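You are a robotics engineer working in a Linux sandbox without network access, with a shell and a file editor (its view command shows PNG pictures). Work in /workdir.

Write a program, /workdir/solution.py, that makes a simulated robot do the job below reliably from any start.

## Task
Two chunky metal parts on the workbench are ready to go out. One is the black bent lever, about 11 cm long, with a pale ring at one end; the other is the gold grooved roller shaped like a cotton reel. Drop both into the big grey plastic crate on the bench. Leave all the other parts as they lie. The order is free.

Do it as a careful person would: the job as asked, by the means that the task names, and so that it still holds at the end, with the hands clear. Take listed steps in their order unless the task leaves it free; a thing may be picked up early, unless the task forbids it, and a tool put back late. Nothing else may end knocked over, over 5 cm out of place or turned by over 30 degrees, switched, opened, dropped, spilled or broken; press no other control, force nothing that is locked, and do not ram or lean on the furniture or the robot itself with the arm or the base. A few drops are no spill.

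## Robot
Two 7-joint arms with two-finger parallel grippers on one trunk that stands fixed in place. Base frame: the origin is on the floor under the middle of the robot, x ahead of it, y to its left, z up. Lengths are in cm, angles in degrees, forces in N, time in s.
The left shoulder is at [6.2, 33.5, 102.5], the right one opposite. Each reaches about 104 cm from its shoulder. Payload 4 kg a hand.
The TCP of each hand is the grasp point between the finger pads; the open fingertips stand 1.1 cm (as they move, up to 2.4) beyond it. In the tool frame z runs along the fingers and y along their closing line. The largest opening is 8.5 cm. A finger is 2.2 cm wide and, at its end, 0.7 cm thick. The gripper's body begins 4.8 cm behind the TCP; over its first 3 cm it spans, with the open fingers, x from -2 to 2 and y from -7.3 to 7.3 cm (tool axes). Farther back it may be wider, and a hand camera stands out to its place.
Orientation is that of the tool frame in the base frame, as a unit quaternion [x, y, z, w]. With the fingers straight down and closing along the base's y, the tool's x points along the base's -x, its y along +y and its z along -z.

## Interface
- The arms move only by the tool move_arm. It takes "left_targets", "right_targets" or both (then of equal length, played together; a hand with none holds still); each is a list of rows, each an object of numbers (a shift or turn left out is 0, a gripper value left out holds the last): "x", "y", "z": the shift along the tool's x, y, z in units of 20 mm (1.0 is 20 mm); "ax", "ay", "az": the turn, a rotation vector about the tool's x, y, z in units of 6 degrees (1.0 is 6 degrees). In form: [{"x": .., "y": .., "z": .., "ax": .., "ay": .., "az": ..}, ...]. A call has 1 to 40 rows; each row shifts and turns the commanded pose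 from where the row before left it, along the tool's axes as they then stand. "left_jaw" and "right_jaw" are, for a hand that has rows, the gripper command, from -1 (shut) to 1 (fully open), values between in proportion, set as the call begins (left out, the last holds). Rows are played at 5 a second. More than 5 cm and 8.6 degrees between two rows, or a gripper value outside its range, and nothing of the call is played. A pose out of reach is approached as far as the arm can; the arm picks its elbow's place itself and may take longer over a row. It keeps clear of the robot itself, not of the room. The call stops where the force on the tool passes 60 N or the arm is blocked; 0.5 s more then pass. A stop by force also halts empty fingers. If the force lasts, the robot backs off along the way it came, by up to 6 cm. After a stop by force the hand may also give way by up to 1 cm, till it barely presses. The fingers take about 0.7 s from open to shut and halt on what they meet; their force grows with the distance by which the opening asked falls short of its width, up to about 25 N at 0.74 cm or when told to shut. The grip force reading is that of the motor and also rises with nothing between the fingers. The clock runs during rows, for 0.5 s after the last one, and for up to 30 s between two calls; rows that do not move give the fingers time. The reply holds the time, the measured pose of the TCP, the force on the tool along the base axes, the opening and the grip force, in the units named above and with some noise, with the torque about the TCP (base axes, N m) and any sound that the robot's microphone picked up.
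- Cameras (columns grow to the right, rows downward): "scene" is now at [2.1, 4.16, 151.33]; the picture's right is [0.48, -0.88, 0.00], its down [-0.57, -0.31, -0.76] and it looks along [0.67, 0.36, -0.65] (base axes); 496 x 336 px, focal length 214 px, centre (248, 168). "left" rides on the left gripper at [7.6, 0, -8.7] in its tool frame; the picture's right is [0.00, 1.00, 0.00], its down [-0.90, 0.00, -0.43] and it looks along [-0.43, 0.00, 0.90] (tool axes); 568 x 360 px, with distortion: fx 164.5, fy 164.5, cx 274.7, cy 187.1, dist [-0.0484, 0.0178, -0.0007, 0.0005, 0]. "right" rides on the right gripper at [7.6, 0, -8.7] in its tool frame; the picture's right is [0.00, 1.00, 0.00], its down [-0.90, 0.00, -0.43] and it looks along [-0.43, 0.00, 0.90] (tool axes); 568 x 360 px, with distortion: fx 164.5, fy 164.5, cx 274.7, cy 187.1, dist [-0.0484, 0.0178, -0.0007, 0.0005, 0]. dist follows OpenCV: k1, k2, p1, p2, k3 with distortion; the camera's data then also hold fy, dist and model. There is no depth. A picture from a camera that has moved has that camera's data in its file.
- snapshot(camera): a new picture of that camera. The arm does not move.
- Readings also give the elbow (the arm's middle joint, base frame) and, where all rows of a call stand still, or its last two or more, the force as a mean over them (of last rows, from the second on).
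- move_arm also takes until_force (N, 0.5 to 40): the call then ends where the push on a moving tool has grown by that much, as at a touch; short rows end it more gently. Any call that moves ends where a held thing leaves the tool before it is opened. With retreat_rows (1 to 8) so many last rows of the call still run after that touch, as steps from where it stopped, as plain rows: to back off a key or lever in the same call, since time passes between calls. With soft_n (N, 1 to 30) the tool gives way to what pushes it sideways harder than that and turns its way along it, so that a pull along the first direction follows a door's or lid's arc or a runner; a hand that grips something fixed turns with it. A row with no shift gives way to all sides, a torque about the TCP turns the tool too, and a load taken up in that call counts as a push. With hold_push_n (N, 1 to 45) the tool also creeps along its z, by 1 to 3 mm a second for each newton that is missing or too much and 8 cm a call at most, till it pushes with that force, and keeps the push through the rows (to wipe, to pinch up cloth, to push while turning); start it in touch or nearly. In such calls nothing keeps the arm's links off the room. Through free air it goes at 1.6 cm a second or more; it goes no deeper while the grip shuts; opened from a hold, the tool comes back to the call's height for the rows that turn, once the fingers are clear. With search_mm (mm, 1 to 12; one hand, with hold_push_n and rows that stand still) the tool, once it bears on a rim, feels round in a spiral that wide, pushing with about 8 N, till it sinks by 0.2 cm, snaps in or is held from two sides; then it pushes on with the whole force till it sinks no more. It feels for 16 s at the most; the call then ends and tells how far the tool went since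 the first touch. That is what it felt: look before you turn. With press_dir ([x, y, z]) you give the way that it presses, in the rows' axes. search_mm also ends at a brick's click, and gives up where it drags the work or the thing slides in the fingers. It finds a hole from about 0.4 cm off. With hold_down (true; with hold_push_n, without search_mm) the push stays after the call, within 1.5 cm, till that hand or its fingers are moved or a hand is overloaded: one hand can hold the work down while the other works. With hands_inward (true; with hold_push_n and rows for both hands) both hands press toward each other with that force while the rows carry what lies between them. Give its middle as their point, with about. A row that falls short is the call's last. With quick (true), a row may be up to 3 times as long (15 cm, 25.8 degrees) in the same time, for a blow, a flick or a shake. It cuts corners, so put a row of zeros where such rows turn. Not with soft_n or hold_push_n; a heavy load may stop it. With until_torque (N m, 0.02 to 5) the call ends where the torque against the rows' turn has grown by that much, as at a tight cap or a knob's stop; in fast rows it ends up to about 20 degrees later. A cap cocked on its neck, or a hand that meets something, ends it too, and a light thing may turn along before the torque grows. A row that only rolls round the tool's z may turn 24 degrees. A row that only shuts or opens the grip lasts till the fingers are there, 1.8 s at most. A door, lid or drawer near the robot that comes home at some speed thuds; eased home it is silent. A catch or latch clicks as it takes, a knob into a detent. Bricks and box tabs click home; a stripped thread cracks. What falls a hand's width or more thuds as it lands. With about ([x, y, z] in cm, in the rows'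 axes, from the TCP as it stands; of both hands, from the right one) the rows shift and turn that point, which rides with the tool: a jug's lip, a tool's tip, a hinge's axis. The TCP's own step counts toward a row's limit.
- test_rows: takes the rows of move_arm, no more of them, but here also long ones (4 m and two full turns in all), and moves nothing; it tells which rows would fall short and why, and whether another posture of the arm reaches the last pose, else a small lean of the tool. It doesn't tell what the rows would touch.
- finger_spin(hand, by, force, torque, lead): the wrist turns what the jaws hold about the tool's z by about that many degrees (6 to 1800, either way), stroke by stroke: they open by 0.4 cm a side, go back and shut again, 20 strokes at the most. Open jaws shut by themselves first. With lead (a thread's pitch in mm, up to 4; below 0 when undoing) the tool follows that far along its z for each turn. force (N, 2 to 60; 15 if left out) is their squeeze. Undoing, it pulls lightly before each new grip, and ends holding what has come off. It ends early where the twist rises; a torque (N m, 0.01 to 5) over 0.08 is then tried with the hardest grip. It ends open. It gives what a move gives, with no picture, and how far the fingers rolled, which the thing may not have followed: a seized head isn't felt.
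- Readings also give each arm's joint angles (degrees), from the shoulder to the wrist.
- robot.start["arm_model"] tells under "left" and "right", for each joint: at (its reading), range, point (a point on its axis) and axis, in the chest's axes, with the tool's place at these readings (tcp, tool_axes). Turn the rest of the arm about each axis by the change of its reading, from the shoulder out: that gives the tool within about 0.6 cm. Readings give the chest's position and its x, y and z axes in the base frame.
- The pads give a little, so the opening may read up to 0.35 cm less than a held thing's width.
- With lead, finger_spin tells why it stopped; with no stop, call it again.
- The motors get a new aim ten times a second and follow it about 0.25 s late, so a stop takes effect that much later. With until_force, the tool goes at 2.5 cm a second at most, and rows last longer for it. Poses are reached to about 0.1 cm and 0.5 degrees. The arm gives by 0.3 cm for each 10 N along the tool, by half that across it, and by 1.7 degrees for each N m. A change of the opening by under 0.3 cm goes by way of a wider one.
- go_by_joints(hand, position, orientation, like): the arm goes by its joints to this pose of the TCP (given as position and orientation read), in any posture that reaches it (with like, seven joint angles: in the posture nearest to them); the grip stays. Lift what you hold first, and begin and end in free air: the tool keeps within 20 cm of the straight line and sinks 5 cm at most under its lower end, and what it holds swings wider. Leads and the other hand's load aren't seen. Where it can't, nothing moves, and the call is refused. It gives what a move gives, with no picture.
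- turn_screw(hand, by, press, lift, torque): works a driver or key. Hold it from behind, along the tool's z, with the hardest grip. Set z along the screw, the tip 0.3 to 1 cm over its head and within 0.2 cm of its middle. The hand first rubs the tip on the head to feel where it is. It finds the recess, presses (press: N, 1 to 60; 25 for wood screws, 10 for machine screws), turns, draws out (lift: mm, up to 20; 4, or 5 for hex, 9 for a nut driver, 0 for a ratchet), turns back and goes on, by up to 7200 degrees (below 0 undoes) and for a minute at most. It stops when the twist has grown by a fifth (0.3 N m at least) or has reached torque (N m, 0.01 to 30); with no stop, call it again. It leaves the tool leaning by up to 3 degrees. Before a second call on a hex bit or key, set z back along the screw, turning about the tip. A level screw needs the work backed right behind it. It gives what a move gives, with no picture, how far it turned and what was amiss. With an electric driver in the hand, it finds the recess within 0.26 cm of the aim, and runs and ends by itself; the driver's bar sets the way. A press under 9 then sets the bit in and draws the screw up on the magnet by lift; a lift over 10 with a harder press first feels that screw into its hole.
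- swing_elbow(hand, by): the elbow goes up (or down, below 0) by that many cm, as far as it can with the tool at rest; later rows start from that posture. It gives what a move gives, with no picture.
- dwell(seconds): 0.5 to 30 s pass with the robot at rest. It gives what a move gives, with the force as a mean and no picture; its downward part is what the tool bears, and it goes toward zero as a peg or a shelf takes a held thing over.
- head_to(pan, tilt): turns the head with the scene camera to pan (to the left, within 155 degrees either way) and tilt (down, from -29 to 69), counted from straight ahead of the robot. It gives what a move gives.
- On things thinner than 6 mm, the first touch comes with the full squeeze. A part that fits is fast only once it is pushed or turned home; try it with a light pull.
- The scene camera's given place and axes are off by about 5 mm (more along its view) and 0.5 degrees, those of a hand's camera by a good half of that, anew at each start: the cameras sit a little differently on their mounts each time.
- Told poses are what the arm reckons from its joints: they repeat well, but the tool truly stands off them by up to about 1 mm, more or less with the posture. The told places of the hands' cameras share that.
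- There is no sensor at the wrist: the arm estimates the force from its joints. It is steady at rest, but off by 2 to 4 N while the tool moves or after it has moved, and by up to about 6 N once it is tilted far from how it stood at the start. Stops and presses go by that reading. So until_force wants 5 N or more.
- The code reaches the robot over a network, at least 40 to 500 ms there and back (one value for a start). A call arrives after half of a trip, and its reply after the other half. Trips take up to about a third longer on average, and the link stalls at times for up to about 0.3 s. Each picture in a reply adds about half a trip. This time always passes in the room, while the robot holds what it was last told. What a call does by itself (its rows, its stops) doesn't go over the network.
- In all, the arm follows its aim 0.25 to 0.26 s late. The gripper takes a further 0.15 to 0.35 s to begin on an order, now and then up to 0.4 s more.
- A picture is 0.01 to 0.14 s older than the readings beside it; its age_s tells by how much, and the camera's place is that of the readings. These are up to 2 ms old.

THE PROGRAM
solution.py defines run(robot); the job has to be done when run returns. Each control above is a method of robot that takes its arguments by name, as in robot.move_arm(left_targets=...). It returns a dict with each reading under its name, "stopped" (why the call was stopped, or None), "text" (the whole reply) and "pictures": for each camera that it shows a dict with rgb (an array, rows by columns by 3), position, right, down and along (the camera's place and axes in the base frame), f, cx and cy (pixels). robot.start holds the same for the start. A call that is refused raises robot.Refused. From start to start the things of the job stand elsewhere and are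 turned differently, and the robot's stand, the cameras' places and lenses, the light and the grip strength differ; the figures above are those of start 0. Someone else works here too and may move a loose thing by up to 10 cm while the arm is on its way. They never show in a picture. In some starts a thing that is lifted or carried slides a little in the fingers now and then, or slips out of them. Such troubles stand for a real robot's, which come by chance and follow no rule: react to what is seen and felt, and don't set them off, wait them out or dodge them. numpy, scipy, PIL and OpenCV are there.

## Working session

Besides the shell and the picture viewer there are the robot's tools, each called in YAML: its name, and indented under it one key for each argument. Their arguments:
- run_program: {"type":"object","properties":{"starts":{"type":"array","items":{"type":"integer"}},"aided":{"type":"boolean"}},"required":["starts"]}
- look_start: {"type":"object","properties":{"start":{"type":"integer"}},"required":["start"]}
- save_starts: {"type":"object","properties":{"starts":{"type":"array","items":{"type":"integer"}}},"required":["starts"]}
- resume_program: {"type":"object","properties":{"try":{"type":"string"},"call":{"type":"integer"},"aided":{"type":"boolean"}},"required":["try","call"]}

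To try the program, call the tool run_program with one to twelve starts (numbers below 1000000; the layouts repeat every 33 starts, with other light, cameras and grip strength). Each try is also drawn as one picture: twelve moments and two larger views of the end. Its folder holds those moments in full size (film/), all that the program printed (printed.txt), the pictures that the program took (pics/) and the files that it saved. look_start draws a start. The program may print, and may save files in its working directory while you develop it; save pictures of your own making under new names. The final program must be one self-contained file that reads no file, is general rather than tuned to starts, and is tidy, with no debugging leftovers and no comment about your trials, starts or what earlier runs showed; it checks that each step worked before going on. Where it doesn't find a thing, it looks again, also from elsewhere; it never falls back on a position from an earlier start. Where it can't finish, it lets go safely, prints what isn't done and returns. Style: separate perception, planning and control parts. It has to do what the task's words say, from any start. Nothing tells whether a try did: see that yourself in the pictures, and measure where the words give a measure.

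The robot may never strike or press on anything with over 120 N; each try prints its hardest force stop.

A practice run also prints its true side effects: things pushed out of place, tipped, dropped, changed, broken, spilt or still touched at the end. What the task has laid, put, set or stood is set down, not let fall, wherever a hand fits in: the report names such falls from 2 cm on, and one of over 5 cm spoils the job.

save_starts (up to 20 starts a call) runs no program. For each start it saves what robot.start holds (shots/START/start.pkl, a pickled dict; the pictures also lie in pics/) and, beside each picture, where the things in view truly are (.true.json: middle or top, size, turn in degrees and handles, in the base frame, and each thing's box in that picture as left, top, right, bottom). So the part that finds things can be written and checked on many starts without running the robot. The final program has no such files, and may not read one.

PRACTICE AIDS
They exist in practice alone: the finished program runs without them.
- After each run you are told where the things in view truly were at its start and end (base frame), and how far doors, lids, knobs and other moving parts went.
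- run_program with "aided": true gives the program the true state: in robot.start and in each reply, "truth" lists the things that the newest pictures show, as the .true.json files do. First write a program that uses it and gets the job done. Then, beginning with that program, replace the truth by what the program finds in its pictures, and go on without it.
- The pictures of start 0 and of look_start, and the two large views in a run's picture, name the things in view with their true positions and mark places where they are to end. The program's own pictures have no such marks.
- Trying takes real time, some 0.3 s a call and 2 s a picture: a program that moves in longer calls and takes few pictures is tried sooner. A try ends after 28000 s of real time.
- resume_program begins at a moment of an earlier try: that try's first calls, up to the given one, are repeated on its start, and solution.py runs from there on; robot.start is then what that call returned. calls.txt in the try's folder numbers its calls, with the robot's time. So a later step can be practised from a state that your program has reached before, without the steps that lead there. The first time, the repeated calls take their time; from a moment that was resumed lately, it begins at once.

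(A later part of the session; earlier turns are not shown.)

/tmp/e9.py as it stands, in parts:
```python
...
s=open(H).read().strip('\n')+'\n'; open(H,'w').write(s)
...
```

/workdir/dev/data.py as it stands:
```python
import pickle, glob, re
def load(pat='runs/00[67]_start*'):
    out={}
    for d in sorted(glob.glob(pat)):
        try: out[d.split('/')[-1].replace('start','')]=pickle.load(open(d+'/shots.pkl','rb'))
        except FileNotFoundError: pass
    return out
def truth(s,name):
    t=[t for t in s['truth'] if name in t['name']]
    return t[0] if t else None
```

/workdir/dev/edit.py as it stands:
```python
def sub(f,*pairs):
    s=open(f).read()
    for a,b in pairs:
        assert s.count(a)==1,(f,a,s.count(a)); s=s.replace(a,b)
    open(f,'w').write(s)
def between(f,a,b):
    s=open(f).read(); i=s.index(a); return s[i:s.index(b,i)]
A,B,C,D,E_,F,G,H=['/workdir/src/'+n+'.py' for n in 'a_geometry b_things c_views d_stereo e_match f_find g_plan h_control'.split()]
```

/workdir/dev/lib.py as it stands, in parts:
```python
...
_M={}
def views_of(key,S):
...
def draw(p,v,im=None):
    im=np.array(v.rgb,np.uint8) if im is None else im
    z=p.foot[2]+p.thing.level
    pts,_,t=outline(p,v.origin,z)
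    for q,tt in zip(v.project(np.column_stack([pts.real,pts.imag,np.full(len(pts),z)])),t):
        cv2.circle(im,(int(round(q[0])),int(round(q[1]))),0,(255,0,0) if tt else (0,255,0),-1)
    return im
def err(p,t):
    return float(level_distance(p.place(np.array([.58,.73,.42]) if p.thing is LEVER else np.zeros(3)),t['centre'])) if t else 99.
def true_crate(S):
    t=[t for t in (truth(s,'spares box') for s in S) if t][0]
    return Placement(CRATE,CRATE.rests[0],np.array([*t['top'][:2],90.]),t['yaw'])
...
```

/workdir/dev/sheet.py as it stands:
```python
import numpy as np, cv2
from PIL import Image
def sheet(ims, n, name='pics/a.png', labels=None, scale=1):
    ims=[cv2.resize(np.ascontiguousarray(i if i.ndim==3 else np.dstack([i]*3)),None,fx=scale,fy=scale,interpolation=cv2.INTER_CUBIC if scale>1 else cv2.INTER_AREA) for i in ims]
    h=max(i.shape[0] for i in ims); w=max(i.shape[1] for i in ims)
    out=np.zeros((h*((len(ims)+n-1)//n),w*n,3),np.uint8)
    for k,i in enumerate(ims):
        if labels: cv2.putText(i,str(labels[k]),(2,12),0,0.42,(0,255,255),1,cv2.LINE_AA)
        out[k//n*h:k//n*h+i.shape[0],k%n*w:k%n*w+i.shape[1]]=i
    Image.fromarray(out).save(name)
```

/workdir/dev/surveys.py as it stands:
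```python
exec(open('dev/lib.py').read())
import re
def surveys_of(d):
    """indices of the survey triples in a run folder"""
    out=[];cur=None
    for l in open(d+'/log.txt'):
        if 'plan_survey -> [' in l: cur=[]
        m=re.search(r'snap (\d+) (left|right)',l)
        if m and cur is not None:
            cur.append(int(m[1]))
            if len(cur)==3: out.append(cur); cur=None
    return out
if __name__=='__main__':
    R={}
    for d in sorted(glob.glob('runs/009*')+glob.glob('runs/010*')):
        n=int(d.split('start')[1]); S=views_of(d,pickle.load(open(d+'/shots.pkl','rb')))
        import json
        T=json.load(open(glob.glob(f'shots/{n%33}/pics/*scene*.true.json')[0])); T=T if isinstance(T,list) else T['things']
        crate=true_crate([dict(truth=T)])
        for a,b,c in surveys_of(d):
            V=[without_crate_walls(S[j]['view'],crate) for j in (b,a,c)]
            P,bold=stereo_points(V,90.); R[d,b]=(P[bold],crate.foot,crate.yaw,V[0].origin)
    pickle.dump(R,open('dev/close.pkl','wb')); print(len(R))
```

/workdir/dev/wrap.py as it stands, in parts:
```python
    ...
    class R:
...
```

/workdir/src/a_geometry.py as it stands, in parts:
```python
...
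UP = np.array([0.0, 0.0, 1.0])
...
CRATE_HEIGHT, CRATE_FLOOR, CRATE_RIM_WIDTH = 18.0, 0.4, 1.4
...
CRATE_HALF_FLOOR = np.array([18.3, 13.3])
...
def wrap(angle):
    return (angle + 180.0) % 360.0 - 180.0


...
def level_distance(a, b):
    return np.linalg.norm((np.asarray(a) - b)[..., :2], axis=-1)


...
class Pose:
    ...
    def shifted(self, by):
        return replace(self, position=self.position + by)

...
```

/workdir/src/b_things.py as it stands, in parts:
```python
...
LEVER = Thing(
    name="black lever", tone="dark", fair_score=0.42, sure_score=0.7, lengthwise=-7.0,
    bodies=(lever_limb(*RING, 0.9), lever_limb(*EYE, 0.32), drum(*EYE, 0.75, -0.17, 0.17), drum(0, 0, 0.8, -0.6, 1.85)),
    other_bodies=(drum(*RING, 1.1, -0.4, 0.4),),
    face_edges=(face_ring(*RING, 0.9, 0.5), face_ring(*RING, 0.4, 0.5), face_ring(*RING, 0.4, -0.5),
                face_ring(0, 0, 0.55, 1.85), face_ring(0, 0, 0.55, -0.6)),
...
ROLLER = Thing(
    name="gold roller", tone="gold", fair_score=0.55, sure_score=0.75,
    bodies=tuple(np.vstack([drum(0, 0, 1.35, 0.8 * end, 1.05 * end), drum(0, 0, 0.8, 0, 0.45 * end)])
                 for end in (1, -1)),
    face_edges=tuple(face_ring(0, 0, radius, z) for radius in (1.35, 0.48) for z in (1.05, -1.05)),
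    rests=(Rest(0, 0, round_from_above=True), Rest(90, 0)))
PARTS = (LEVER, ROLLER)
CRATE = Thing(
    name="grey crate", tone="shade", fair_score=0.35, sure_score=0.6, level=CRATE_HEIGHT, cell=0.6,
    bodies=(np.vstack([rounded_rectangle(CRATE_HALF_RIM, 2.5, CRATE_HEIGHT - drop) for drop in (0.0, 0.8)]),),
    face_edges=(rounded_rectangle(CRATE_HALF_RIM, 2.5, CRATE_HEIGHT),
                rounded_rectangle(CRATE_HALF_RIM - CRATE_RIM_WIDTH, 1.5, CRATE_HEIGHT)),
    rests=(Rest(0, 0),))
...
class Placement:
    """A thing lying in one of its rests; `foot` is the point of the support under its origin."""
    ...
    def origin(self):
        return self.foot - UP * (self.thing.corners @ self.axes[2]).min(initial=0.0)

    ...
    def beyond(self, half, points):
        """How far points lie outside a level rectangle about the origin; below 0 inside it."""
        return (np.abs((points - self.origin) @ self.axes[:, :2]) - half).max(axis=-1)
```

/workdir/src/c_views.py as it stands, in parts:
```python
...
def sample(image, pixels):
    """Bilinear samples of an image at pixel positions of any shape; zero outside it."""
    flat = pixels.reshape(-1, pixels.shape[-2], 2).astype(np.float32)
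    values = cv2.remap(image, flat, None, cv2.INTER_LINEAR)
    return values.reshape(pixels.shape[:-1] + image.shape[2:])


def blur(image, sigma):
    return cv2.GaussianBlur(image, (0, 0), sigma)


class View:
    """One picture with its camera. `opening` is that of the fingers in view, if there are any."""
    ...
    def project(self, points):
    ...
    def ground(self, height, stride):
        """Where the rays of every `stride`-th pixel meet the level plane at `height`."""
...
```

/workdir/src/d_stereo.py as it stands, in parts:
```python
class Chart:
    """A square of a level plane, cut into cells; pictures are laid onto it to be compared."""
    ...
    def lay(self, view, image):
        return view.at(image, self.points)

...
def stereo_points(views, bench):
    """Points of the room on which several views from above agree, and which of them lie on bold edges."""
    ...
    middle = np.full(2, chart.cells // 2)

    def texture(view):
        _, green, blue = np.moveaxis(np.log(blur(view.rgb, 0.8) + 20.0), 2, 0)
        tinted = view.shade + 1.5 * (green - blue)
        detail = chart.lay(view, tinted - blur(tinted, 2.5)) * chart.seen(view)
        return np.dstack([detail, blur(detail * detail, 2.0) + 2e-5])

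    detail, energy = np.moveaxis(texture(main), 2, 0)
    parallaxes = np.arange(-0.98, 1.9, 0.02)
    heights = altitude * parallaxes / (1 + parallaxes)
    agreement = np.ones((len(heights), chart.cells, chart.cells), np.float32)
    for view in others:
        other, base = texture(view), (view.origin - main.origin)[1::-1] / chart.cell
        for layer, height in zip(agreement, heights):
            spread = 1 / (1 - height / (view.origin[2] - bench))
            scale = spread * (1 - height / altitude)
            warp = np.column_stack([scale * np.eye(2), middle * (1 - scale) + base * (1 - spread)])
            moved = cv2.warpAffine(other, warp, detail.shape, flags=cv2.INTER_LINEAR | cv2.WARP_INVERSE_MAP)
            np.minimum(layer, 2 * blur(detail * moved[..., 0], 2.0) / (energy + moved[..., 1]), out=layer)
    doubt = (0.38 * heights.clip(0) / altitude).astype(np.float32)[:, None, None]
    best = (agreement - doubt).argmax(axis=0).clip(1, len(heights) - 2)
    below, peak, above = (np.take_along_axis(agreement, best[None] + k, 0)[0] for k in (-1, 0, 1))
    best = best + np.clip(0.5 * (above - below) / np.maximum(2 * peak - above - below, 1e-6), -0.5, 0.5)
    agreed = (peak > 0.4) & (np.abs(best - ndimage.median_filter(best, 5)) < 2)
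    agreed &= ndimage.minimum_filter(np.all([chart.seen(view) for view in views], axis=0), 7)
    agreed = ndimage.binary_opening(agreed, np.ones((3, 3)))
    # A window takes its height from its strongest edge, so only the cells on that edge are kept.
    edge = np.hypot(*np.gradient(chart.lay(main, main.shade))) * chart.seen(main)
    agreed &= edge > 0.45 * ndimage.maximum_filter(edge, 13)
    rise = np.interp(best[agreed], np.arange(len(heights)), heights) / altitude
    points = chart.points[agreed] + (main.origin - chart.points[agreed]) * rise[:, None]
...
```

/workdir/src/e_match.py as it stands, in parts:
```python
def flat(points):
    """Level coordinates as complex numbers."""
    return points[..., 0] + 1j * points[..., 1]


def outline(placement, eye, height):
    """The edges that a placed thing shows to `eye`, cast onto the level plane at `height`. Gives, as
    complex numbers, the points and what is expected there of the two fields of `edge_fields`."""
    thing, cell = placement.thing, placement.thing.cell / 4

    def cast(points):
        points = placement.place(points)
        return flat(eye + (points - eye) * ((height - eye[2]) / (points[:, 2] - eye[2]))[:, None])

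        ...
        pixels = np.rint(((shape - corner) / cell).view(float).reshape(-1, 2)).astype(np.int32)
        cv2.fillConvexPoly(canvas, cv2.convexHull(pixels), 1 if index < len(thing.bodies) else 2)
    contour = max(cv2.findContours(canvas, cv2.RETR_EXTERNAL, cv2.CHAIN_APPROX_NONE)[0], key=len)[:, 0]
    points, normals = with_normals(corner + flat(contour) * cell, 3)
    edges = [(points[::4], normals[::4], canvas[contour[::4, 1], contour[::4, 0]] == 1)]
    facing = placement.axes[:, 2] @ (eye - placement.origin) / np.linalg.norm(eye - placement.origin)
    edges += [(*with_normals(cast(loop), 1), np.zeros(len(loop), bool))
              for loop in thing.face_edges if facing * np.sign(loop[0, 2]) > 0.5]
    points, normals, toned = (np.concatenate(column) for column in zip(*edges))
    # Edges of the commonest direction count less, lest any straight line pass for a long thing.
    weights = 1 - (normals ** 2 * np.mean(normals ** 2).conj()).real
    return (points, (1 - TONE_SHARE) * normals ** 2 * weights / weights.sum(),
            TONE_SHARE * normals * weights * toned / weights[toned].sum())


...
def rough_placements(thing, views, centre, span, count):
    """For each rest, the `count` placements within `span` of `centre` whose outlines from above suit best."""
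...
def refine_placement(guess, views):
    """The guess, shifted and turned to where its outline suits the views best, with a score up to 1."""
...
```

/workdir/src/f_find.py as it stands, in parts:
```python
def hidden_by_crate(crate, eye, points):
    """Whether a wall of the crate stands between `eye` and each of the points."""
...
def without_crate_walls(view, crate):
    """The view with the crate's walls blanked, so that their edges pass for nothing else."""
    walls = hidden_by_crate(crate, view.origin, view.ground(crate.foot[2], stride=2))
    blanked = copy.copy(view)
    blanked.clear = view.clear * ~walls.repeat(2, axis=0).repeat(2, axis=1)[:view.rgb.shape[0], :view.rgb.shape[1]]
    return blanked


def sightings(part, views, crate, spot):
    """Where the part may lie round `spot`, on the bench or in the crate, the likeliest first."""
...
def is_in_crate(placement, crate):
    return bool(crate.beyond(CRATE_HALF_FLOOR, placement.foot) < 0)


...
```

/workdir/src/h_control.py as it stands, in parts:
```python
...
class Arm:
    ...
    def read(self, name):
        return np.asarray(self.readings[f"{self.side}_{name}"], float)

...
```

```bash
cd /workdir && cat > dev/t1014.py <<'E'
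exec(open('dev/lib.py').read())
import json,resource
fs=sorted(glob.glob('runs/020_start1014/pics/*left.png'))[-3:]
print(json.load(open(fs[0][:-3]+'json')).keys())
def pic(f):
    j=json.load(open(f[:-3]+'json')); j={k:np.array(v) if isinstance(v,list) else v for k,v in j.items()}; j['rgb']=np.array(Image.open(f))[...,:3]; return j
crate=Placement(CRATE,CRATE.rests[0],np.array([54,29,90.]),90)
mem=lambda:resource.getrusage(0).ru_maxrss//1024
print(mem())
V=[View(pic(f),8.5) for f in fs]
W=[without_crate_walls(V[j],crate) for j in (1,0,2)];print('walls',mem())
P,b=stereo_points(W,90.);print(len(P),mem())
for p in PARTS: sightings(p,W,crate,np.array([55,5,90.]))
print(mem(),{k:(v.nbytes>>10,v.dtype) for k,v in W[0].__dict__.items() if isinstance(v,np.ndarray) and v.size>99})
E
python dev/t1014.py; free -m
```

```text
dict_keys(['position', 'right', 'down', 'along', 'f', 'cx', 'cy', 'fy', 'dist', 'model', 'age_s'])
83
walls 139
17315 526
526 {'rgb': (2396, dtype('float32')), 'clear': (798, dtype('float32')), 'shade': (798, dtype('float32')), 'dark': (798, dtype('float32')), 'balanced': (2396, dtype('float32')), 'gold': (798, dtype('float32'))}
               total        used        free      shared  buff/cache   available
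Mem:            3984         352        3075          13         785        3631
Swap:              0           0           0
```

```bash
cd /workdir && cp -r src src_v4 && python - <<'E'
exec(open('dev/edit.py').read())
old=between(D,'    detail, energy = np.moveaxis(texture(main), 2, 0)','    best = best + np.clip')
new='''    def likeness(view, other, height):
        spread = 1 / (1 - height / (view.origin[2] - bench))
        scale, base = spread * (1 - height / altitude), (view.origin - main.origin)[1::-1] / chart.cell
        warp = np.column_stack([scale * np.eye(2), middle * (1 - scale) + base * (1 - spread)])
        moved = cv2.warpAffine(other, warp, detail.shape, flags=cv2.INTER_LINEAR | cv2.WARP_INVERSE_MAP)
        return 2 * blur(detail * moved[..., 0], 2.0) / (energy + moved[..., 1])

    (detail, energy), textures = np.moveaxis(texture(main), 2, 0), [texture(view) for view in others]
    parallaxes = np.arange(-0.98, 1.9, 0.02)
    heights = altitude * parallaxes / (1 + parallaxes)
    agreement = np.empty((len(heights), *detail.shape), np.float16)
    best, record = np.ones(detail.shape, int), np.full(detail.shape, -np.inf, np.float32)
    for index, height in enumerate(heights):
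        agreement[index] = layer = np.min([likeness(*pair, height) for pair in zip(others, textures)], axis=0)
        trusted = layer - np.float32(0.38 * max(height, 0) / altitude)
        best[trusted > record] = np.clip(index, 1, len(heights) - 2)
        record = np.maximum(record, trusted)
    below, peak, above = (np.take_along_axis(agreement, best[None] + k, 0)[0].astype(float) for k in (-1, 0, 1))
'''
sub(D,(old,new))
E
time python dev/t1014.py
cat > dev/mkset.py <<'E'
exec(open('dev/surveys.py').read().split("if __name__")[0])
import os,json
os.makedirs('dev/set',exist_ok=True)
def initial(n):
    T=[]
    for f in glob.glob(f'shots/{n%33}/pics/*.true.json'):
        t=json.load(open(f)); T+=t if isinstance(t,list) else t['things']
    return T
hand={'019_start171':('lever',20,dict(centre=[50.6,2.7,91.3],yaw=108)),'019_start172':('roller',0,dict(centre=[72.3,9.8,91.0],yaw=0)),'019_start169':('lever',24,None)}
rng=np.random.default_rng(0); k=0
for d in sorted(glob.glob('runs/009*')+glob.glob('runs/01[02-9]*')+glob.glob('runs/020*')):
    if not os.path.exists(d+'/shots.pkl'): continue
    n=int(d.split('start')[1]); S=views_of(d,pickle.load(open(d+'/shots.pkl','rb'))); T0=initial(n)
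    crate=true_crate([dict(truth=T0)]); crate=crate.shifted(np.append(rng.normal(0,.25,2),0))
    for i,tri in enumerate(surveys_of(d)):
        tri=[tri[1],tri[0],tri[2]]; lab={}
        names={'lever':'bell crank lever','roller':'grooved roller'}
        if any(s['truth'] for s in S):
            for a,b in names.items(): lab[a]=next(filter(None,(truth(S[j],b) for j in tri)),None)
        elif d[5:] in hand and tri[0]>=hand[d[5:]][1]: lab[hand[d[5:]][0]]=hand[d[5:]][2]
        elif i==0:
            for a,b in names.items():
                t=truth(dict(truth=T0),b)
                if t: lab[a]=t
        if not lab: continue
        c=S[tri[0]]['cam']
        pickle.dump(dict(name=f'{d[5:]}_{tri[0]}',pics=[S[j]['pic'] for j in tri],mount=_M[d,c],crate=(crate.foot,crate.yaw),lab=lab),open(f'dev/set/{k:03d}.pkl','wb')); k+=1
print(k)
E
python dev/mkset.py
```

```text
dict_keys(['position', 'right', 'down', 'along', 'f', 'cx', 'cy', 'fy', 'dist', 'model', 'age_s'])
84
walls 139
17314 218
218 {'rgb': (2396, dtype('float32')), 'clear': (798, dtype('float32')), 'shade': (798, dtype('float32')), 'dark': (798, dtype('float32')), 'balanced': (2396, dtype('float32')), 'gold': (798, dtype('float32'))}
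454
real	0m3.235s
user	0m3.455s
sys	0m0.152s
```

```bash
cd /workdir && cat > dev/setlib.py <<'E'
exec(open('dev/lib.py').read())
cv2.setNumThreads(1)
THING={'lever':LEVER,'roller':ROLLER}
def item(k):
    it=pickle.load(open(f'dev/set/{k:03d}.pkl','rb'))
    it['V']=V=[View(p,8.5,it['mount']) for p in it['pics']]
    it['crate']=Placement(CRATE,CRATE.rests[0],*it['crate'])
    h=V[0].origin-V[1].origin; h[2]=0
    it['spot']=np.array([*(V[0].origin+h/np.linalg.norm(h)*13)[:2],90.])
    return it
def masked(view,crate,level):
    walls=hidden_by_crate(crate,view.origin,view.ground(crate.foot[2]+level,stride=2))
    b=copy.copy(view); b.clear=view.clear*~walls.repeat(2,0).repeat(2,1)[:360,:568]; return b
def wall_gap(p,crate):
    c=p.corners; share=(c[:,2]-crate.foot[2])/CRATE_HEIGHT
    b=crate.beyond(CRATE_HALF_FLOOR,c)-share
    return float(max(b.min(),-b.max()))
def label(p,t):
    """2 right, 1 near, 0 false"""
    if not t or t['centre'][2]<85: return 0
    e=err(p,t)
    if p.thing.tone=='gold': return 2 if e<.7 else 1 if e<2.5 else 0
    return 2 if e<.7 and abs(wrap(2*(p.yaw-t['yaw']-90)))<24 else 1 if e<4 else 0
E
cat > dev/cands.py <<'E'
exec(open('dev/setlib.py').read())
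import os
os.makedirs('dev/cands',exist_ok=True)
for k in range(int(sys.argv[1]),454,2):
    it=item(k); crate=it['crate']; out={}
    W=[[masked(v,crate,l) for v in it['V']] for l in (0,2.5)]
    for name,t in it['lab'].items():
        part=THING[name]; C=[]
        for variant,(TONE_SHARE,V) in enumerate(((.4,W[0]),(1e-6,W[1]))):
            G=[(g,0) for g in rough_placements(part,V,it['spot'],30.,7)]
            if t and t['centre'][2]>85: G+=[(g,1) for g in rough_placements(part,V,np.array([*t['centre'][:2],90.]),1.6,2)]
            for g,loc in G:
                p=refine_placement(g.shifted(UP*CRATE_FLOOR*is_in_crate(g,crate)),V)
                C.append((part.rests.index(p.rest),p.foot,p.yaw,p.score,variant,loc,label(p,t),g.score))
        out[name]=C
    pickle.dump(out,open(f'dev/cands/{k:03d}.pkl','wb'))
E
export OMP_NUM_THREADS=1 OPENBLAS_NUM_THREADS=1; (python dev/cands.py 0 & python dev/cands.py 1; wait) 2>&1 | tail; ls dev/cands | wc -l
```

```text
Still running in the background as job /tmp/bash_jobs.1000/9a8c7059d06b (pid 5979).
```

```bash
cd /workdir && cat > dev/feats.py <<'E'
exec(open('dev/setlib.py').read())
import os
os.makedirs('dev/feats',exist_ok=True)
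src=open('src/e_match.py').read(); src=src[src.index('def outline'):src.index('    points, normals, toned = (np.conc')]
exec(src.replace('def outline','def edges_of')+'''    ids=[0]+[2+i for i,loop in enumerate(thing.face_edges) if facing*np.sign(loop[0,2])>.5]
    grp=np.concatenate([np.where(e[2],0,1) if i==0 else np.full(len(e[0]),i) for i,e in zip(ids,edges)])
    P,N=(np.concatenate(c) for c in list(zip(*edges))[:2])
    N=np.concatenate([e[1]*(1 if i==0 else np.sign(((e[0]-e[0].mean())*e[1].conj()).real.sum())) for i,e in zip(ids,edges)])
    return P,N,grp
''')
def fields(view,chart,tone):
    seen=cv2.erode(chart.seen(view),np.ones((3,3),np.uint8))
    cpp=np.linalg.norm(view.origin-chart.centre)/view.focal[0]/chart.cell
    def fading(image):
        ax,ay=np.gradient(blur(chart.lay(view,image),.7)); s=-(ax+1j*ay)*cpp
        noise=max(2*np.median(np.abs(s[seen>0])),.01) if seen.any() else 1.
        return seen*s/noise
    return np.dstack([fading(view.shade),fading(getattr(view,tone))]).astype(np.complex64).view(np.float32),seen
for k in range(int(sys.argv[1]),454,2):
    it=item(k); crate=it['crate']; out={}
    W=[[masked(v,crate,l) for v in it['V']] for l in (0,2.5)]
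    for name,C in pickle.load(open(f'dev/cands/{k:03d}.pkl','rb')).items():
        part=THING[name]; R=[]; kept=[]
        for variant in (0,1):
          for lab in (2,1,0):
            n=0
            for c in sorted((c for c in C if c[4]==variant and c[6]==lab),key=lambda c:-c[3]):
                p=Placement(part,part.rests[c[0]],c[1],c[2],c[3])
                if any(q.rest==p.rest and level_distance(q.foot,p.foot)<.08 and abs(wrap(q.yaw-p.yaw))<2 for q in kept): continue
                kept.append(p); n+=1
                chart=Chart(p.foot+UP*part.level,int(4*part.radius/part.cell)+60,part.cell/2); F=[]
                for w0,w in zip(*W):
                    L,seen=fields(w,chart,part.tone); P,N,g=edges_of(p,w.origin,chart.centre[2])
                    at=P-flat(chart.centre); px=(np.stack([at.imag,at.real],-1)/chart.cell+chart.cells//2)[None]
                    f=sample(L,px).view(np.complex64)[0]*N.conj()[:,None]
                    F.append((g.astype(np.int8),f.astype(np.complex64),N.astype(np.complex64),sample(seen,px)[0],sample(cv2.erode(chart.seen(w0),np.ones((3,3),np.uint8)),px)[0]))
                R.append(dict(c=c,F=F,gap=wall_gap(p,crate),inc=is_in_crate(p,crate),lab=lab,off=float(level_distance(p.foot,it['spot'])),eye=it['V'][0].origin-p.foot))
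                if n>=(12,3,4)[lab]: break
        out[name]=R
    pickle.dump((it['name'],it['lab'],out),open(f'dev/feats/{k:03d}.pkl','wb'))
E
ls dev/cands | wc -l
```

```text
226
```

```bash
cd /workdir && export OMP_NUM_THREADS=1 OPENBLAS_NUM_THREADS=1; time (python dev/feats.py 0 & python dev/feats.py 1; wait) 2>&1 | tail; du -sh dev/feats
```

```text
291M	dev/feats
real	4m2.414s
user	7m47.931s
sys	0m8.899s
```

```bash
cd /workdir && cat > dev/tab.py <<'E'
import pickle,numpy as np,sys
from scipy import ndimage
# per candidate and view: sums by group
rows={'lever':[],'roller':[]}
for k in range(454):
    nm,lab,out=pickle.load(open(f'dev/feats/{k:03d}.pkl','rb'))
    for name,R in out.items():
        remap=np.array([0,1,2,3,3,4,4] if name=='lever' else [0,1,2,2,3,3])
        for r in R:
            X=np.zeros((2,3,5,7),np.float32)
            for v,(g,f,N,s1,s0) in enumerate(r['F']):
                g=remap[g]; w=1-(N**2*np.mean(N**2).conj()).real
                pl,to=f[:,0],f[:,1]
                D=((pl**2+to**2).real/(abs(pl)**2+abs(to)**2+2)); T=to.real/np.hypot(abs(to),1); P=pl.real/np.hypot(abs(pl),1)
                o=g<2; L=np.zeros(len(g)); L[o]=abs(ndimage.uniform_filter1d(P[o],11,mode='wrap'))
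                D2=((pl**2+to**2).real/(abs(pl)**2+abs(to)**2+.3))
                for m,s in enumerate((s0,s1)):
                    e=s if m==0 else 1
                    for j,val in enumerate((w,w*s,w*D*e,w*T*e,w*P*e,w*L*e,w*D2*e)): X[m,v,:,j]=np.bincount(g,val,5)
            c=r['c']
            rows[name].append(dict(k=k,nm=nm,X=X,lab=r['lab'],gap=r['gap'],inc=r['inc'],off=r['off'],rest=c[0],foot=c[1],yaw=c[2],loc=c[5],var=c[4],eye=r['eye']))
pickle.dump({n:{key:np.array([r[key] for r in R]) for key in R[0]} for n,R in rows.items()},open('dev/tab.pkl','wb'))
E
python dev/tab.py; cat > dev/ana.py <<'E'
import pickle,numpy as np
np.set_printoptions(precision=2,suppress=True,linewidth=170)
TAB=pickle.load(open('dev/tab.pkl','rb'))
def report(T,s,tag,ok=None):
    ok=np.ones(len(s),bool) if ok is None else ok
    X=T['X']; vis=(X[:,1,:,:,1].sum(2)/X[:,1,:,:,0].sum(2)).sum(1)
    tr=[];fa=[];wrong=0;near=0
    for k in np.unique(T['k']):
        i=T['k']==k; f=s[i&(T['lab']==0)&ok].max(initial=0); fa.append(f)
        j=i&(T['lab']==2)&(vis>2)&(T['off']<16)
        if j.any():
            t=s[j&ok].max(initial=0); tr.append(t); wrong+=f>t; near+=s[i&(T['lab']==1)&ok].max(initial=0)>max(t,f)
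    tr,fa=np.array(tr),np.array(fa)
    print(f'{tag:28s} true',np.percentile(tr,[0,3,10,25,50]),'false',np.percentile(fa,[50,90,97,100]),f'n={len(tr)} beaten {wrong} wrongpose {near} under f100 {(tr<fa.max()).sum()} f97 {(tr<np.percentile(fa,97)).sum()} f80 {(tr<np.percentile(fa,80)).sum()}')
def norm(x,per):
    return per.sum(1)/np.maximum((x[...,1].sum(2)/x[...,0].sum(2)).sum(1),.8*3**.5)
def current(x,ts=.4): return norm(x,(1-ts)*x[...,2].sum(2)/x[...,0].sum(2)+ts*x[:,:,0,3]/x[:,:,0,0])
if __name__=='__main__':
  for name,T in TAB.items():
    X=T['X']; print(name)
    for m in (0,1):
        for ts in (.4,.2,0): report(T,current(X[:,m],ts),f'mask{m} tone{ts}')
        report(T,current(X[:,m]),f'mask{m} nopen',T['gap']>-.6)
    x=X[:,1]; s=current(x,.2)
    for tag,lab in (('true',2),('false',0)):
        idx=[np.where((T['k']==k)&(T['lab']==lab)&((T['off']<16)|(lab==0)))[0] for k in np.unique(T['k'])]; idx=np.array([i[s[i].argmax()] for i in idx if len(i)])
        y=x[idx].sum(1)
        for g in range(5):
            z=y[:,g]; z=z[z[:,1]>.6*z[:,0]+1e-3]
            if len(z): print(tag,'group',g,len(z),'n%.0f'%(z[:,0].mean()/3),*[f'{n}{np.percentile(z[:,j]/z[:,1],[5,50,95])}' for n,j in zip('DTPL',(2,3,4,5))])
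E
python dev/ana.py
```

```text
lever
mask0 tone0.4                true [0.27 0.37 0.55 0.67 0.82] false [0.48 0.57 0.66 0.85] n=197 beaten 13 wrongpose 11 under f100 123 f97 48 f80 19
mask0 tone0.2                true [0.35 0.42 0.51 0.66 0.8 ] false [0.43 0.51 0.55 0.67] n=197 beaten 9 wrongpose 4 under f100 54 f97 25 f80 15
mask0 tone0                  true [0.37 0.43 0.52 0.67 0.78] false [0.42 0.48 0.52 0.56] n=197 beaten 6 wrongpose 1 under f100 32 f97 21 f80 7
mask0 nopen                  true [0.27 0.37 0.55 0.67 0.82] false [0.46 0.55 0.59 0.72] n=197 beaten 12 wrongpose 8 under f100 68 f97 30 f80 19
mask1 tone0.4                true [0.23 0.37 0.48 0.6  0.82] false [0.48 0.58 0.62 0.74] n=197 beaten 18 wrongpose 17 under f100 77 f97 52 f80 28
mask1 tone0.2                true [0.33 0.42 0.5  0.63 0.78] false [0.44 0.51 0.56 0.65] n=197 beaten 11 wrongpose 4 under f100 60 f97 29 f80 18
mask1 tone0                  true [0.37 0.46 0.52 0.66 0.78] false [0.44 0.5  0.54 0.62] n=197 beaten 6 wrongpose 0 under f100 42 f97 30 f80 10
mask1 nopen                  true [0.23 0.37 0.48 0.6  0.82] false [0.45 0.54 0.58 0.66] n=197 beaten 16 wrongpose 7 under f100 63 f97 44 f80 26
true group 0 197 n64 D[0.4  0.78 0.95] T[0.19 0.9  0.99] P[-0.99 -0.9  -0.19] L[0.64 0.88 0.98]
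true group 1 198 n21 D[0.29 0.75 0.87] T[-0.64 -0.42  0.97] P[-0.97  0.42  0.64] L[0.47 0.63 0.97]
true group 2 135 n26 D[0.82 0.93 0.96] T[-0.99 -0.97 -0.92] P[0.92 0.97 0.99] L[0. 0. 0.]
true group 3 183 n11 D[0.14 0.91 0.97] T[0.01 0.97 0.99] P[-0.99 -0.97 -0.01] L[0. 0. 0.]
true group 4 183 n15 D[0.01 0.75 0.93] T[0.06 0.89 0.98] P[-0.98 -0.89 -0.06] L[0. 0. 0.]
false group 0 307 n62 D[0.22 0.39 0.52] T[0.27 0.59 0.72] P[-0.72 -0.59 -0.27] L[0.44 0.63 0.74]
false group 1 310 n22 D[0.12 0.43 0.81] T[-0.64  0.63  0.93] P[-0.93 -0.63  0.64] L[0.43 0.69 0.92]
false group 2 60 n25 D[0.13 0.61 0.89] T[-0.96  0.    0.86] P[-0.86 -0.    0.96] L[0. 0. 0.]
false group 3 122 n10 D[-0.07  0.23  0.86] T[-0.45  0.55  0.94] P[-0.94 -0.55  0.45] L[0. 0. 0.]
false group 4 121 n13 D[-0.1   0.07  0.49] T[-0.37  0.2   0.66] P[-0.66 -0.2   0.37] L[0. 0. 0.]
roller
mask0 tone0.4                true [0.42 0.7  0.79 0.84 0.89] false [0.47 0.54 0.57 0.66] n=189 beaten 2 wrongpose 0 under f100 3 f97 3 f80 2
mask0 tone0.2                true [0.44 0.7  0.78 0.82 0.87] false [0.43 0.51 0.54 0.63] n=189 beaten 0 wrongpose 0 under f100 2 f97 2 f80 2
mask0 tone0                  true [0.47 0.71 0.76 0.81 0.85] false [0.45 0.53 0.56 0.64] n=189 beaten 0 wrongpose 0 under f100 3 f97 2 f80 1
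mask0 nopen                  true [0.42 0.7  0.79 0.84 0.89] false [0.47 0.54 0.57 0.66] n=189 beaten 2 wrongpose 0 under f100 3 f97 3 f80 2
mask1 tone0.4                true [0.42 0.68 0.78 0.84 0.89] false [0.47 0.55 0.57 0.66] n=189 beaten 2 wrongpose 0 under f100 4 f97 3 f80 2
mask1 tone0.2                true [0.44 0.71 0.78 0.82 0.87] false [0.44 0.52 0.55 0.63] n=189 beaten 0 wrongpose 0 under f100 3 f97 2 f80 2
mask1 tone0                  true [0.47 0.71 0.76 0.81 0.85] false [0.45 0.53 0.56 0.65] n=189 beaten 0 wrongpose 0 under f100 3 f97 2 f80 1
mask1 nopen                  true [0.42 0.68 0.78 0.84 0.89] false [0.47 0.55 0.57 0.66] n=189 beaten 2 wrongpose 0 under f100 4 f97 3 f80 2
true group 0 190 n47 D[0.71 0.84 0.92] T[0.72 0.94 0.99] P[-0.89  0.47  0.85] L[0.55 0.64 0.93]
true group 2 175 n39 D[0.68 0.84 0.93] T[0.13 0.44 0.75] P[0.02 0.96 0.99] L[0. 0. 0.]
true group 3 175 n14 D[0.71 0.94 0.97] T[-0.38  0.69  0.95] P[-0.99 -0.99 -0.97] L[0. 0. 0.]
false group 0 347 n54 D[0.24 0.42 0.57] T[-0.    0.53  0.71] P[-0.73  0.12  0.48] L[0.3  0.45 0.75]
false group 2 308 n39 D[0.23 0.52 0.75] T[-0.03  0.39  0.82] P[-0.69  0.17  0.67] L[0. 0. 0.]
false group 3 322 n14 D[-0.06  0.21  0.65] T[-0.67 -0.09  0.65] P[-0.84 -0.01  0.6 ] L[0. 0. 0.]
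```

```bash
cd /workdir && cat > dev/ana2.py <<'E'
exec(open('dev/ana.py').read().split("if __name__")[0])
from scipy.optimize import minimize
from scipy.special import logsumexp
def model(x,name,a,b,t,l=0,d2=0,floor=.8*3**.5):
    sign=np.array([0,0,1,-1,-1.])
    a=np.array(a,float);b=np.array(b,float)*abs(sign);t=np.array([t,0,0,0,0.]);l=np.array([l,l,0,0,0])
    num=((1-d2)*x[...,2]+d2*x[...,6])@a+x[...,4]@(b*sign)+x[...,3]@t+x[...,5]@l; W=a+b+t+l
    den=x[...,0]@W
    return (num/den).sum(1)/np.maximum((x[...,1]@W/den).sum(1),floor)
if __name__=='__main__':
  for name,T in TAB.items():
    X=T['X']; ok=T['gap']>-.8; print(name)
    for m in (0,1):
        x=X[:,m]
        for b,t in ((0,0),(.5,0),(1,0),(1,.15),(1,.4),(2,.15)): report(T,model(x,name,[1]*5,[b]*5,t),f'm{m} b{b} t{t}',ok)
        report(T,model(x,name,[1]*5,[1]*5,.15,d2=1),f'm{m} b1 t.15 soft',ok)
        report(T,model(x,name,[1]*5,[1]*5,.15,floor=2.4),f'm{m} b1 t.15 floor',ok)
        ks=np.unique(T['k']); vis=(X[:,1,:,:,1].sum(2)/X[:,1,:,:,0].sum(2)).sum(1)
        pos=(T['lab']==2)&(vis>2)&(T['off']<16)&ok; neg=(T['lab']==0)&ok
        def sc(p): p=abs(p); return model(x,name,[1,*p[:4]],[0,0,*p[4:7]],p[7],0,min(p[8],1))
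        def loss(p):
            s=sc(p); tr=np.full(454,-1.); fa=tr.copy(); np.maximum.at(tr,T['k'][pos],s[pos]); np.maximum.at(fa,T['k'][neg],s[neg])
            return np.log1p(np.exp((fa[fa>-1][None]-tr[tr>-1][:,None])/.04)).mean()
        p=abs(minimize(loss,[1,1,1,1,1,1,1,.2,.3],method='Powell',options=dict(maxfev=500)).x); report(T,sc(p),'fit',ok); print('   ',p)
E
python dev/ana2.py
```

```text
lever
m0 b0 t0                     true [0.37 0.43 0.52 0.67 0.78] false [0.42 0.47 0.52 0.56] n=197 beaten 6 wrongpose 1 under f100 32 f97 21 f80 7
m0 b0.5 t0                   true [0.31 0.4  0.52 0.67 0.79] false [0.44 0.49 0.53 0.62] n=197 beaten 9 wrongpose 2 under f100 41 f97 21 f80 11
m0 b1 t0                     true [0.27 0.4  0.52 0.66 0.81] false [0.46 0.52 0.55 0.66] n=197 beaten 11 wrongpose 6 under f100 50 f97 26 f80 15
m0 b1 t0.15                  true [0.27 0.39 0.53 0.67 0.81] false [0.44 0.5  0.54 0.63] n=197 beaten 10 wrongpose 5 under f100 40 f97 21 f80 11
m0 b1 t0.4                   true [0.3  0.39 0.53 0.68 0.81] false [0.43 0.49 0.53 0.63] n=197 beaten 9 wrongpose 5 under f100 39 f97 19 f80 13
m0 b2 t0.15                  true [0.22 0.4  0.52 0.66 0.83] false [0.48 0.55 0.59 0.69] n=197 beaten 12 wrongpose 10 under f100 55 f97 29 f80 19
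m0 b1 t.15 soft              true [0.31 0.44 0.56 0.68 0.83] false [0.49 0.54 0.59 0.67] n=197 beaten 11 wrongpose 5 under f100 44 f97 26 f80 14
m0 b1 t.15 floor             true [0.27 0.37 0.49 0.63 0.79] false [0.43 0.49 0.52 0.58] n=197 beaten 13 wrongpose 6 under f100 40 f97 25 f80 17
fit                          true [0.26 0.48 0.51 0.66 0.78] false [0.4  0.47 0.49 0.57] n=197 beaten 2 wrongpose 2 under f100 30 f97 12 f80 3
    [0.56 0.1  0.   1.94 1.27 0.   0.   0.08 0.  ]
m1 b0 t0                     true [0.37 0.46 0.52 0.66 0.78] false [0.42 0.48 0.52 0.62] n=197 beaten 6 wrongpose 0 under f100 42 f97 21 f80 5
m1 b0.5 t0                   true [0.31 0.43 0.52 0.67 0.79] false [0.44 0.49 0.54 0.62] n=197 beaten 9 wrongpose 2 under f100 41 f97 24 f80 12
m1 b1 t0                     true [0.27 0.42 0.52 0.67 0.79] false [0.46 0.52 0.56 0.67] n=197 beaten 11 wrongpose 5 under f100 50 f97 27 f80 16
m1 b1 t0.15                  true [0.27 0.4  0.53 0.67 0.8 ] false [0.45 0.5  0.54 0.63] n=197 beaten 10 wrongpose 5 under f100 42 f97 23 f80 11
m1 b1 t0.4                   true [0.3  0.39 0.53 0.66 0.79] false [0.44 0.49 0.53 0.65] n=197 beaten 10 wrongpose 4 under f100 44 f97 19 f80 13
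m1 b2 t0.15                  true [0.25 0.4  0.52 0.67 0.82] false [0.48 0.55 0.59 0.69] n=197 beaten 13 wrongpose 8 under f100 55 f97 30 f80 19
m1 b1 t.15 soft              true [0.31 0.45 0.56 0.68 0.82] false [0.49 0.55 0.59 0.67] n=197 beaten 11 wrongpose 4 under f100 44 f97 26 f80 14
m1 b1 t.15 floor             true [0.27 0.4  0.53 0.67 0.8 ] false [0.43 0.49 0.52 0.58] n=197 beaten 8 wrongpose 6 under f100 31 f97 19 f80 11
fit                          true [0.26 0.48 0.51 0.65 0.78] false [0.4  0.47 0.49 0.63] n=197 beaten 2 wrongpose 1 under f100 38 f97 10 f80 3
    [0.49 0.12 0.   1.77 1.23 0.   0.   0.07 0.  ]
roller
m0 b0 t0                     true [0.47 0.71 0.76 0.81 0.85] false [0.45 0.53 0.56 0.64] n=189 beaten 0 wrongpose 0 under f100 3 f97 2 f80 1
m0 b0.5 t0                   true [0.41 0.67 0.78 0.83 0.87] false [0.42 0.53 0.57 0.64] n=189 beaten 1 wrongpose 0 under f100 5 f97 5 f80 1
m0 b1 t0                     true [0.41 0.6  0.78 0.83 0.88] false [0.42 0.54 0.6  0.68] n=189 beaten 1 wrongpose 0 under f100 12 f97 6 f80 3
m0 b1 t0.15                  true [0.43 0.61 0.78 0.84 0.88] false [0.41 0.52 0.58 0.65] n=189 beaten 1 wrongpose 0 under f100 9 f97 4 f80 2
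m0 b1 t0.4                   true [0.47 0.64 0.78 0.84 0.89] false [0.4  0.5  0.56 0.63] n=189 beaten 0 wrongpose 0 under f100 5 f97 4 f80 0
m0 b2 t0.15                  true [0.38 0.57 0.74 0.86 0.9 ] false [0.43 0.54 0.62 0.72] n=189 beaten 3 wrongpose 0 under f100 16 f97 10 f80 4
m0 b1 t.15 soft              true [0.45 0.64 0.79 0.87 0.91] false [0.46 0.56 0.61 0.69] n=189 beaten 1 wrongpose 0 under f100 10 f97 5 f80 3
m0 b1 t.15 floor             true [0.43 0.61 0.74 0.84 0.88] false [0.4  0.5  0.57 0.65] n=189 beaten 1 wrongpose 0 under f100 9 f97 4 f80 1
fit                          true [0.56 0.73 0.82 0.86 0.9 ] false [0.44 0.51 0.54 0.6 ] n=189 beaten 0 wrongpose 0 under f100 2 f97 0 f80 0
    [1.   0.01 1.29 1.   0.03 0.17 1.   0.27 3.63]
m1 b0 t0                     true [0.47 0.71 0.76 0.81 0.85] false [0.45 0.53 0.56 0.65] n=189 beaten 0 wrongpose 0 under f100 3 f97 2 f80 1
m1 b0.5 t0                   true [0.41 0.68 0.78 0.83 0.87] false [0.42 0.53 0.57 0.64] n=189 beaten 1 wrongpose 0 under f100 5 f97 5 f80 1
m1 b1 t0                     true [0.41 0.6  0.78 0.83 0.88] false [0.42 0.54 0.6  0.68] n=189 beaten 1 wrongpose 0 under f100 12 f97 6 f80 3
m1 b1 t0.15                  true [0.43 0.61 0.78 0.84 0.88] false [0.41 0.52 0.57 0.65] n=189 beaten 1 wrongpose 0 under f100 8 f97 4 f80 2
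m1 b1 t0.4                   true [0.47 0.64 0.78 0.84 0.89] false [0.4  0.5  0.56 0.63] n=189 beaten 0 wrongpose 0 under f100 5 f97 4 f80 0
m1 b2 t0.15                  true [0.38 0.59 0.74 0.86 0.9 ] false [0.43 0.54 0.62 0.72] n=189 beaten 3 wrongpose 0 under f100 16 f97 10 f80 4
m1 b1 t.15 soft              true [0.45 0.64 0.79 0.87 0.91] false [0.46 0.56 0.62 0.69] n=189 beaten 1 wrongpose 0 under f100 10 f97 5 f80 3
m1 b1 t.15 floor             true [0.43 0.61 0.78 0.84 0.88] false [0.4  0.5  0.57 0.65] n=189 beaten 1 wrongpose 0 under f100 8 f97 4 f80 1
fit                          true [0.54 0.71 0.8  0.85 0.89] false [0.42 0.49 0.52 0.59] n=189 beaten 0 wrongpose 0 under f100 2 f97 0 f80 0
    [1.   0.   1.31 1.   0.04 0.12 1.   0.21 0.51]
```

```bash
cd /workdir && cat > dev/ana3.py <<'E'
exec(open('dev/setlib.py').read())
exec(open('dev/ana2.py').read().split("\nif __name__")[0])
name=sys.argv[1]; T=TAB[name]; X=T['X']; part=THING[name]; ok=T['gap']>-.8
s=current(X[:,1],.1); vis=(X[:,1,:,:,1].sum(2)/X[:,1,:,:,0].sum(2)).sum(1)
def best(m): return np.array([i[s[i].argmax()] for i in (np.where((T['k']==k)&m)[0] for k in np.unique(T['k'])) if len(i)])
tr=best((T['lab']==2)&(vis>2)&(T['off']<16)); fa=best((T['lab']==0)&ok)
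for r in range(len(part.rests)):
    for tag,m in (('open',(T['gap']>4)&~T['inc']),('wall',(T['gap']<=4)&~T['inc']),('in',T['inc'])):
        i=tr[(T['rest'][tr]==r)&m[tr]]
        if len(i): print(part.rests[r].roll,tag,len(i),np.percentile(s[i],[0,25,50,75,100]))
def pick(idx,n):
    out=[]
    for i in idx:
        if sum(level_distance(T['foot'][i],T['foot'][j])<1 for j in out)<1: out.append(i)
    return out[:n]
ims=[];lab=[]
for i in pick(tr[np.argsort(s[tr])],16)+pick(fa[np.argsort(-s[fa])],8):
    v=item(T['k'][i])['V'][0]; p=Placement(part,part.rests[T['rest'][i]],T['foot'][i],T['yaw'][i]); q=np.clip(np.rint(v.project(p.origin)).astype(int),0,[567,359])
    for im in ((255*(v.rgb/255)**.7).astype(np.uint8),draw(p,v)):
        ims.append(cv2.copyMakeBorder(im,36,36,36,36,0)[q[1]:q[1]+72,q[0]:q[0]+72])
    lab+=[T['nm'][i].replace('start',''),f"{s[i]:.2f} r{p.rest.roll}"]
sheet(ims,8,'pics/low.png',lab,2.3)
E
python dev/ana3.py lever
```

```text
-15 open 92 [0.36 0.79 0.84 0.86 0.9 ]
-15 wall 28 [0.49 0.62 0.65 0.68 0.89]
-15 in 14 [0.8  0.86 0.87 0.9  0.93]
-134 open 22 [0.39 0.53 0.62 0.71 0.76]
-134 wall 7 [0.51 0.56 0.65 0.7  0.74]
-134 in 12 [0.71 0.72 0.77 0.81 0.86]
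-168 open 15 [0.38 0.46 0.54 0.62 0.79]
-168 wall 5 [0.4  0.42 0.43 0.46 0.5 ]
-168 in 2 [0.8  0.82 0.83 0.84 0.85]
```

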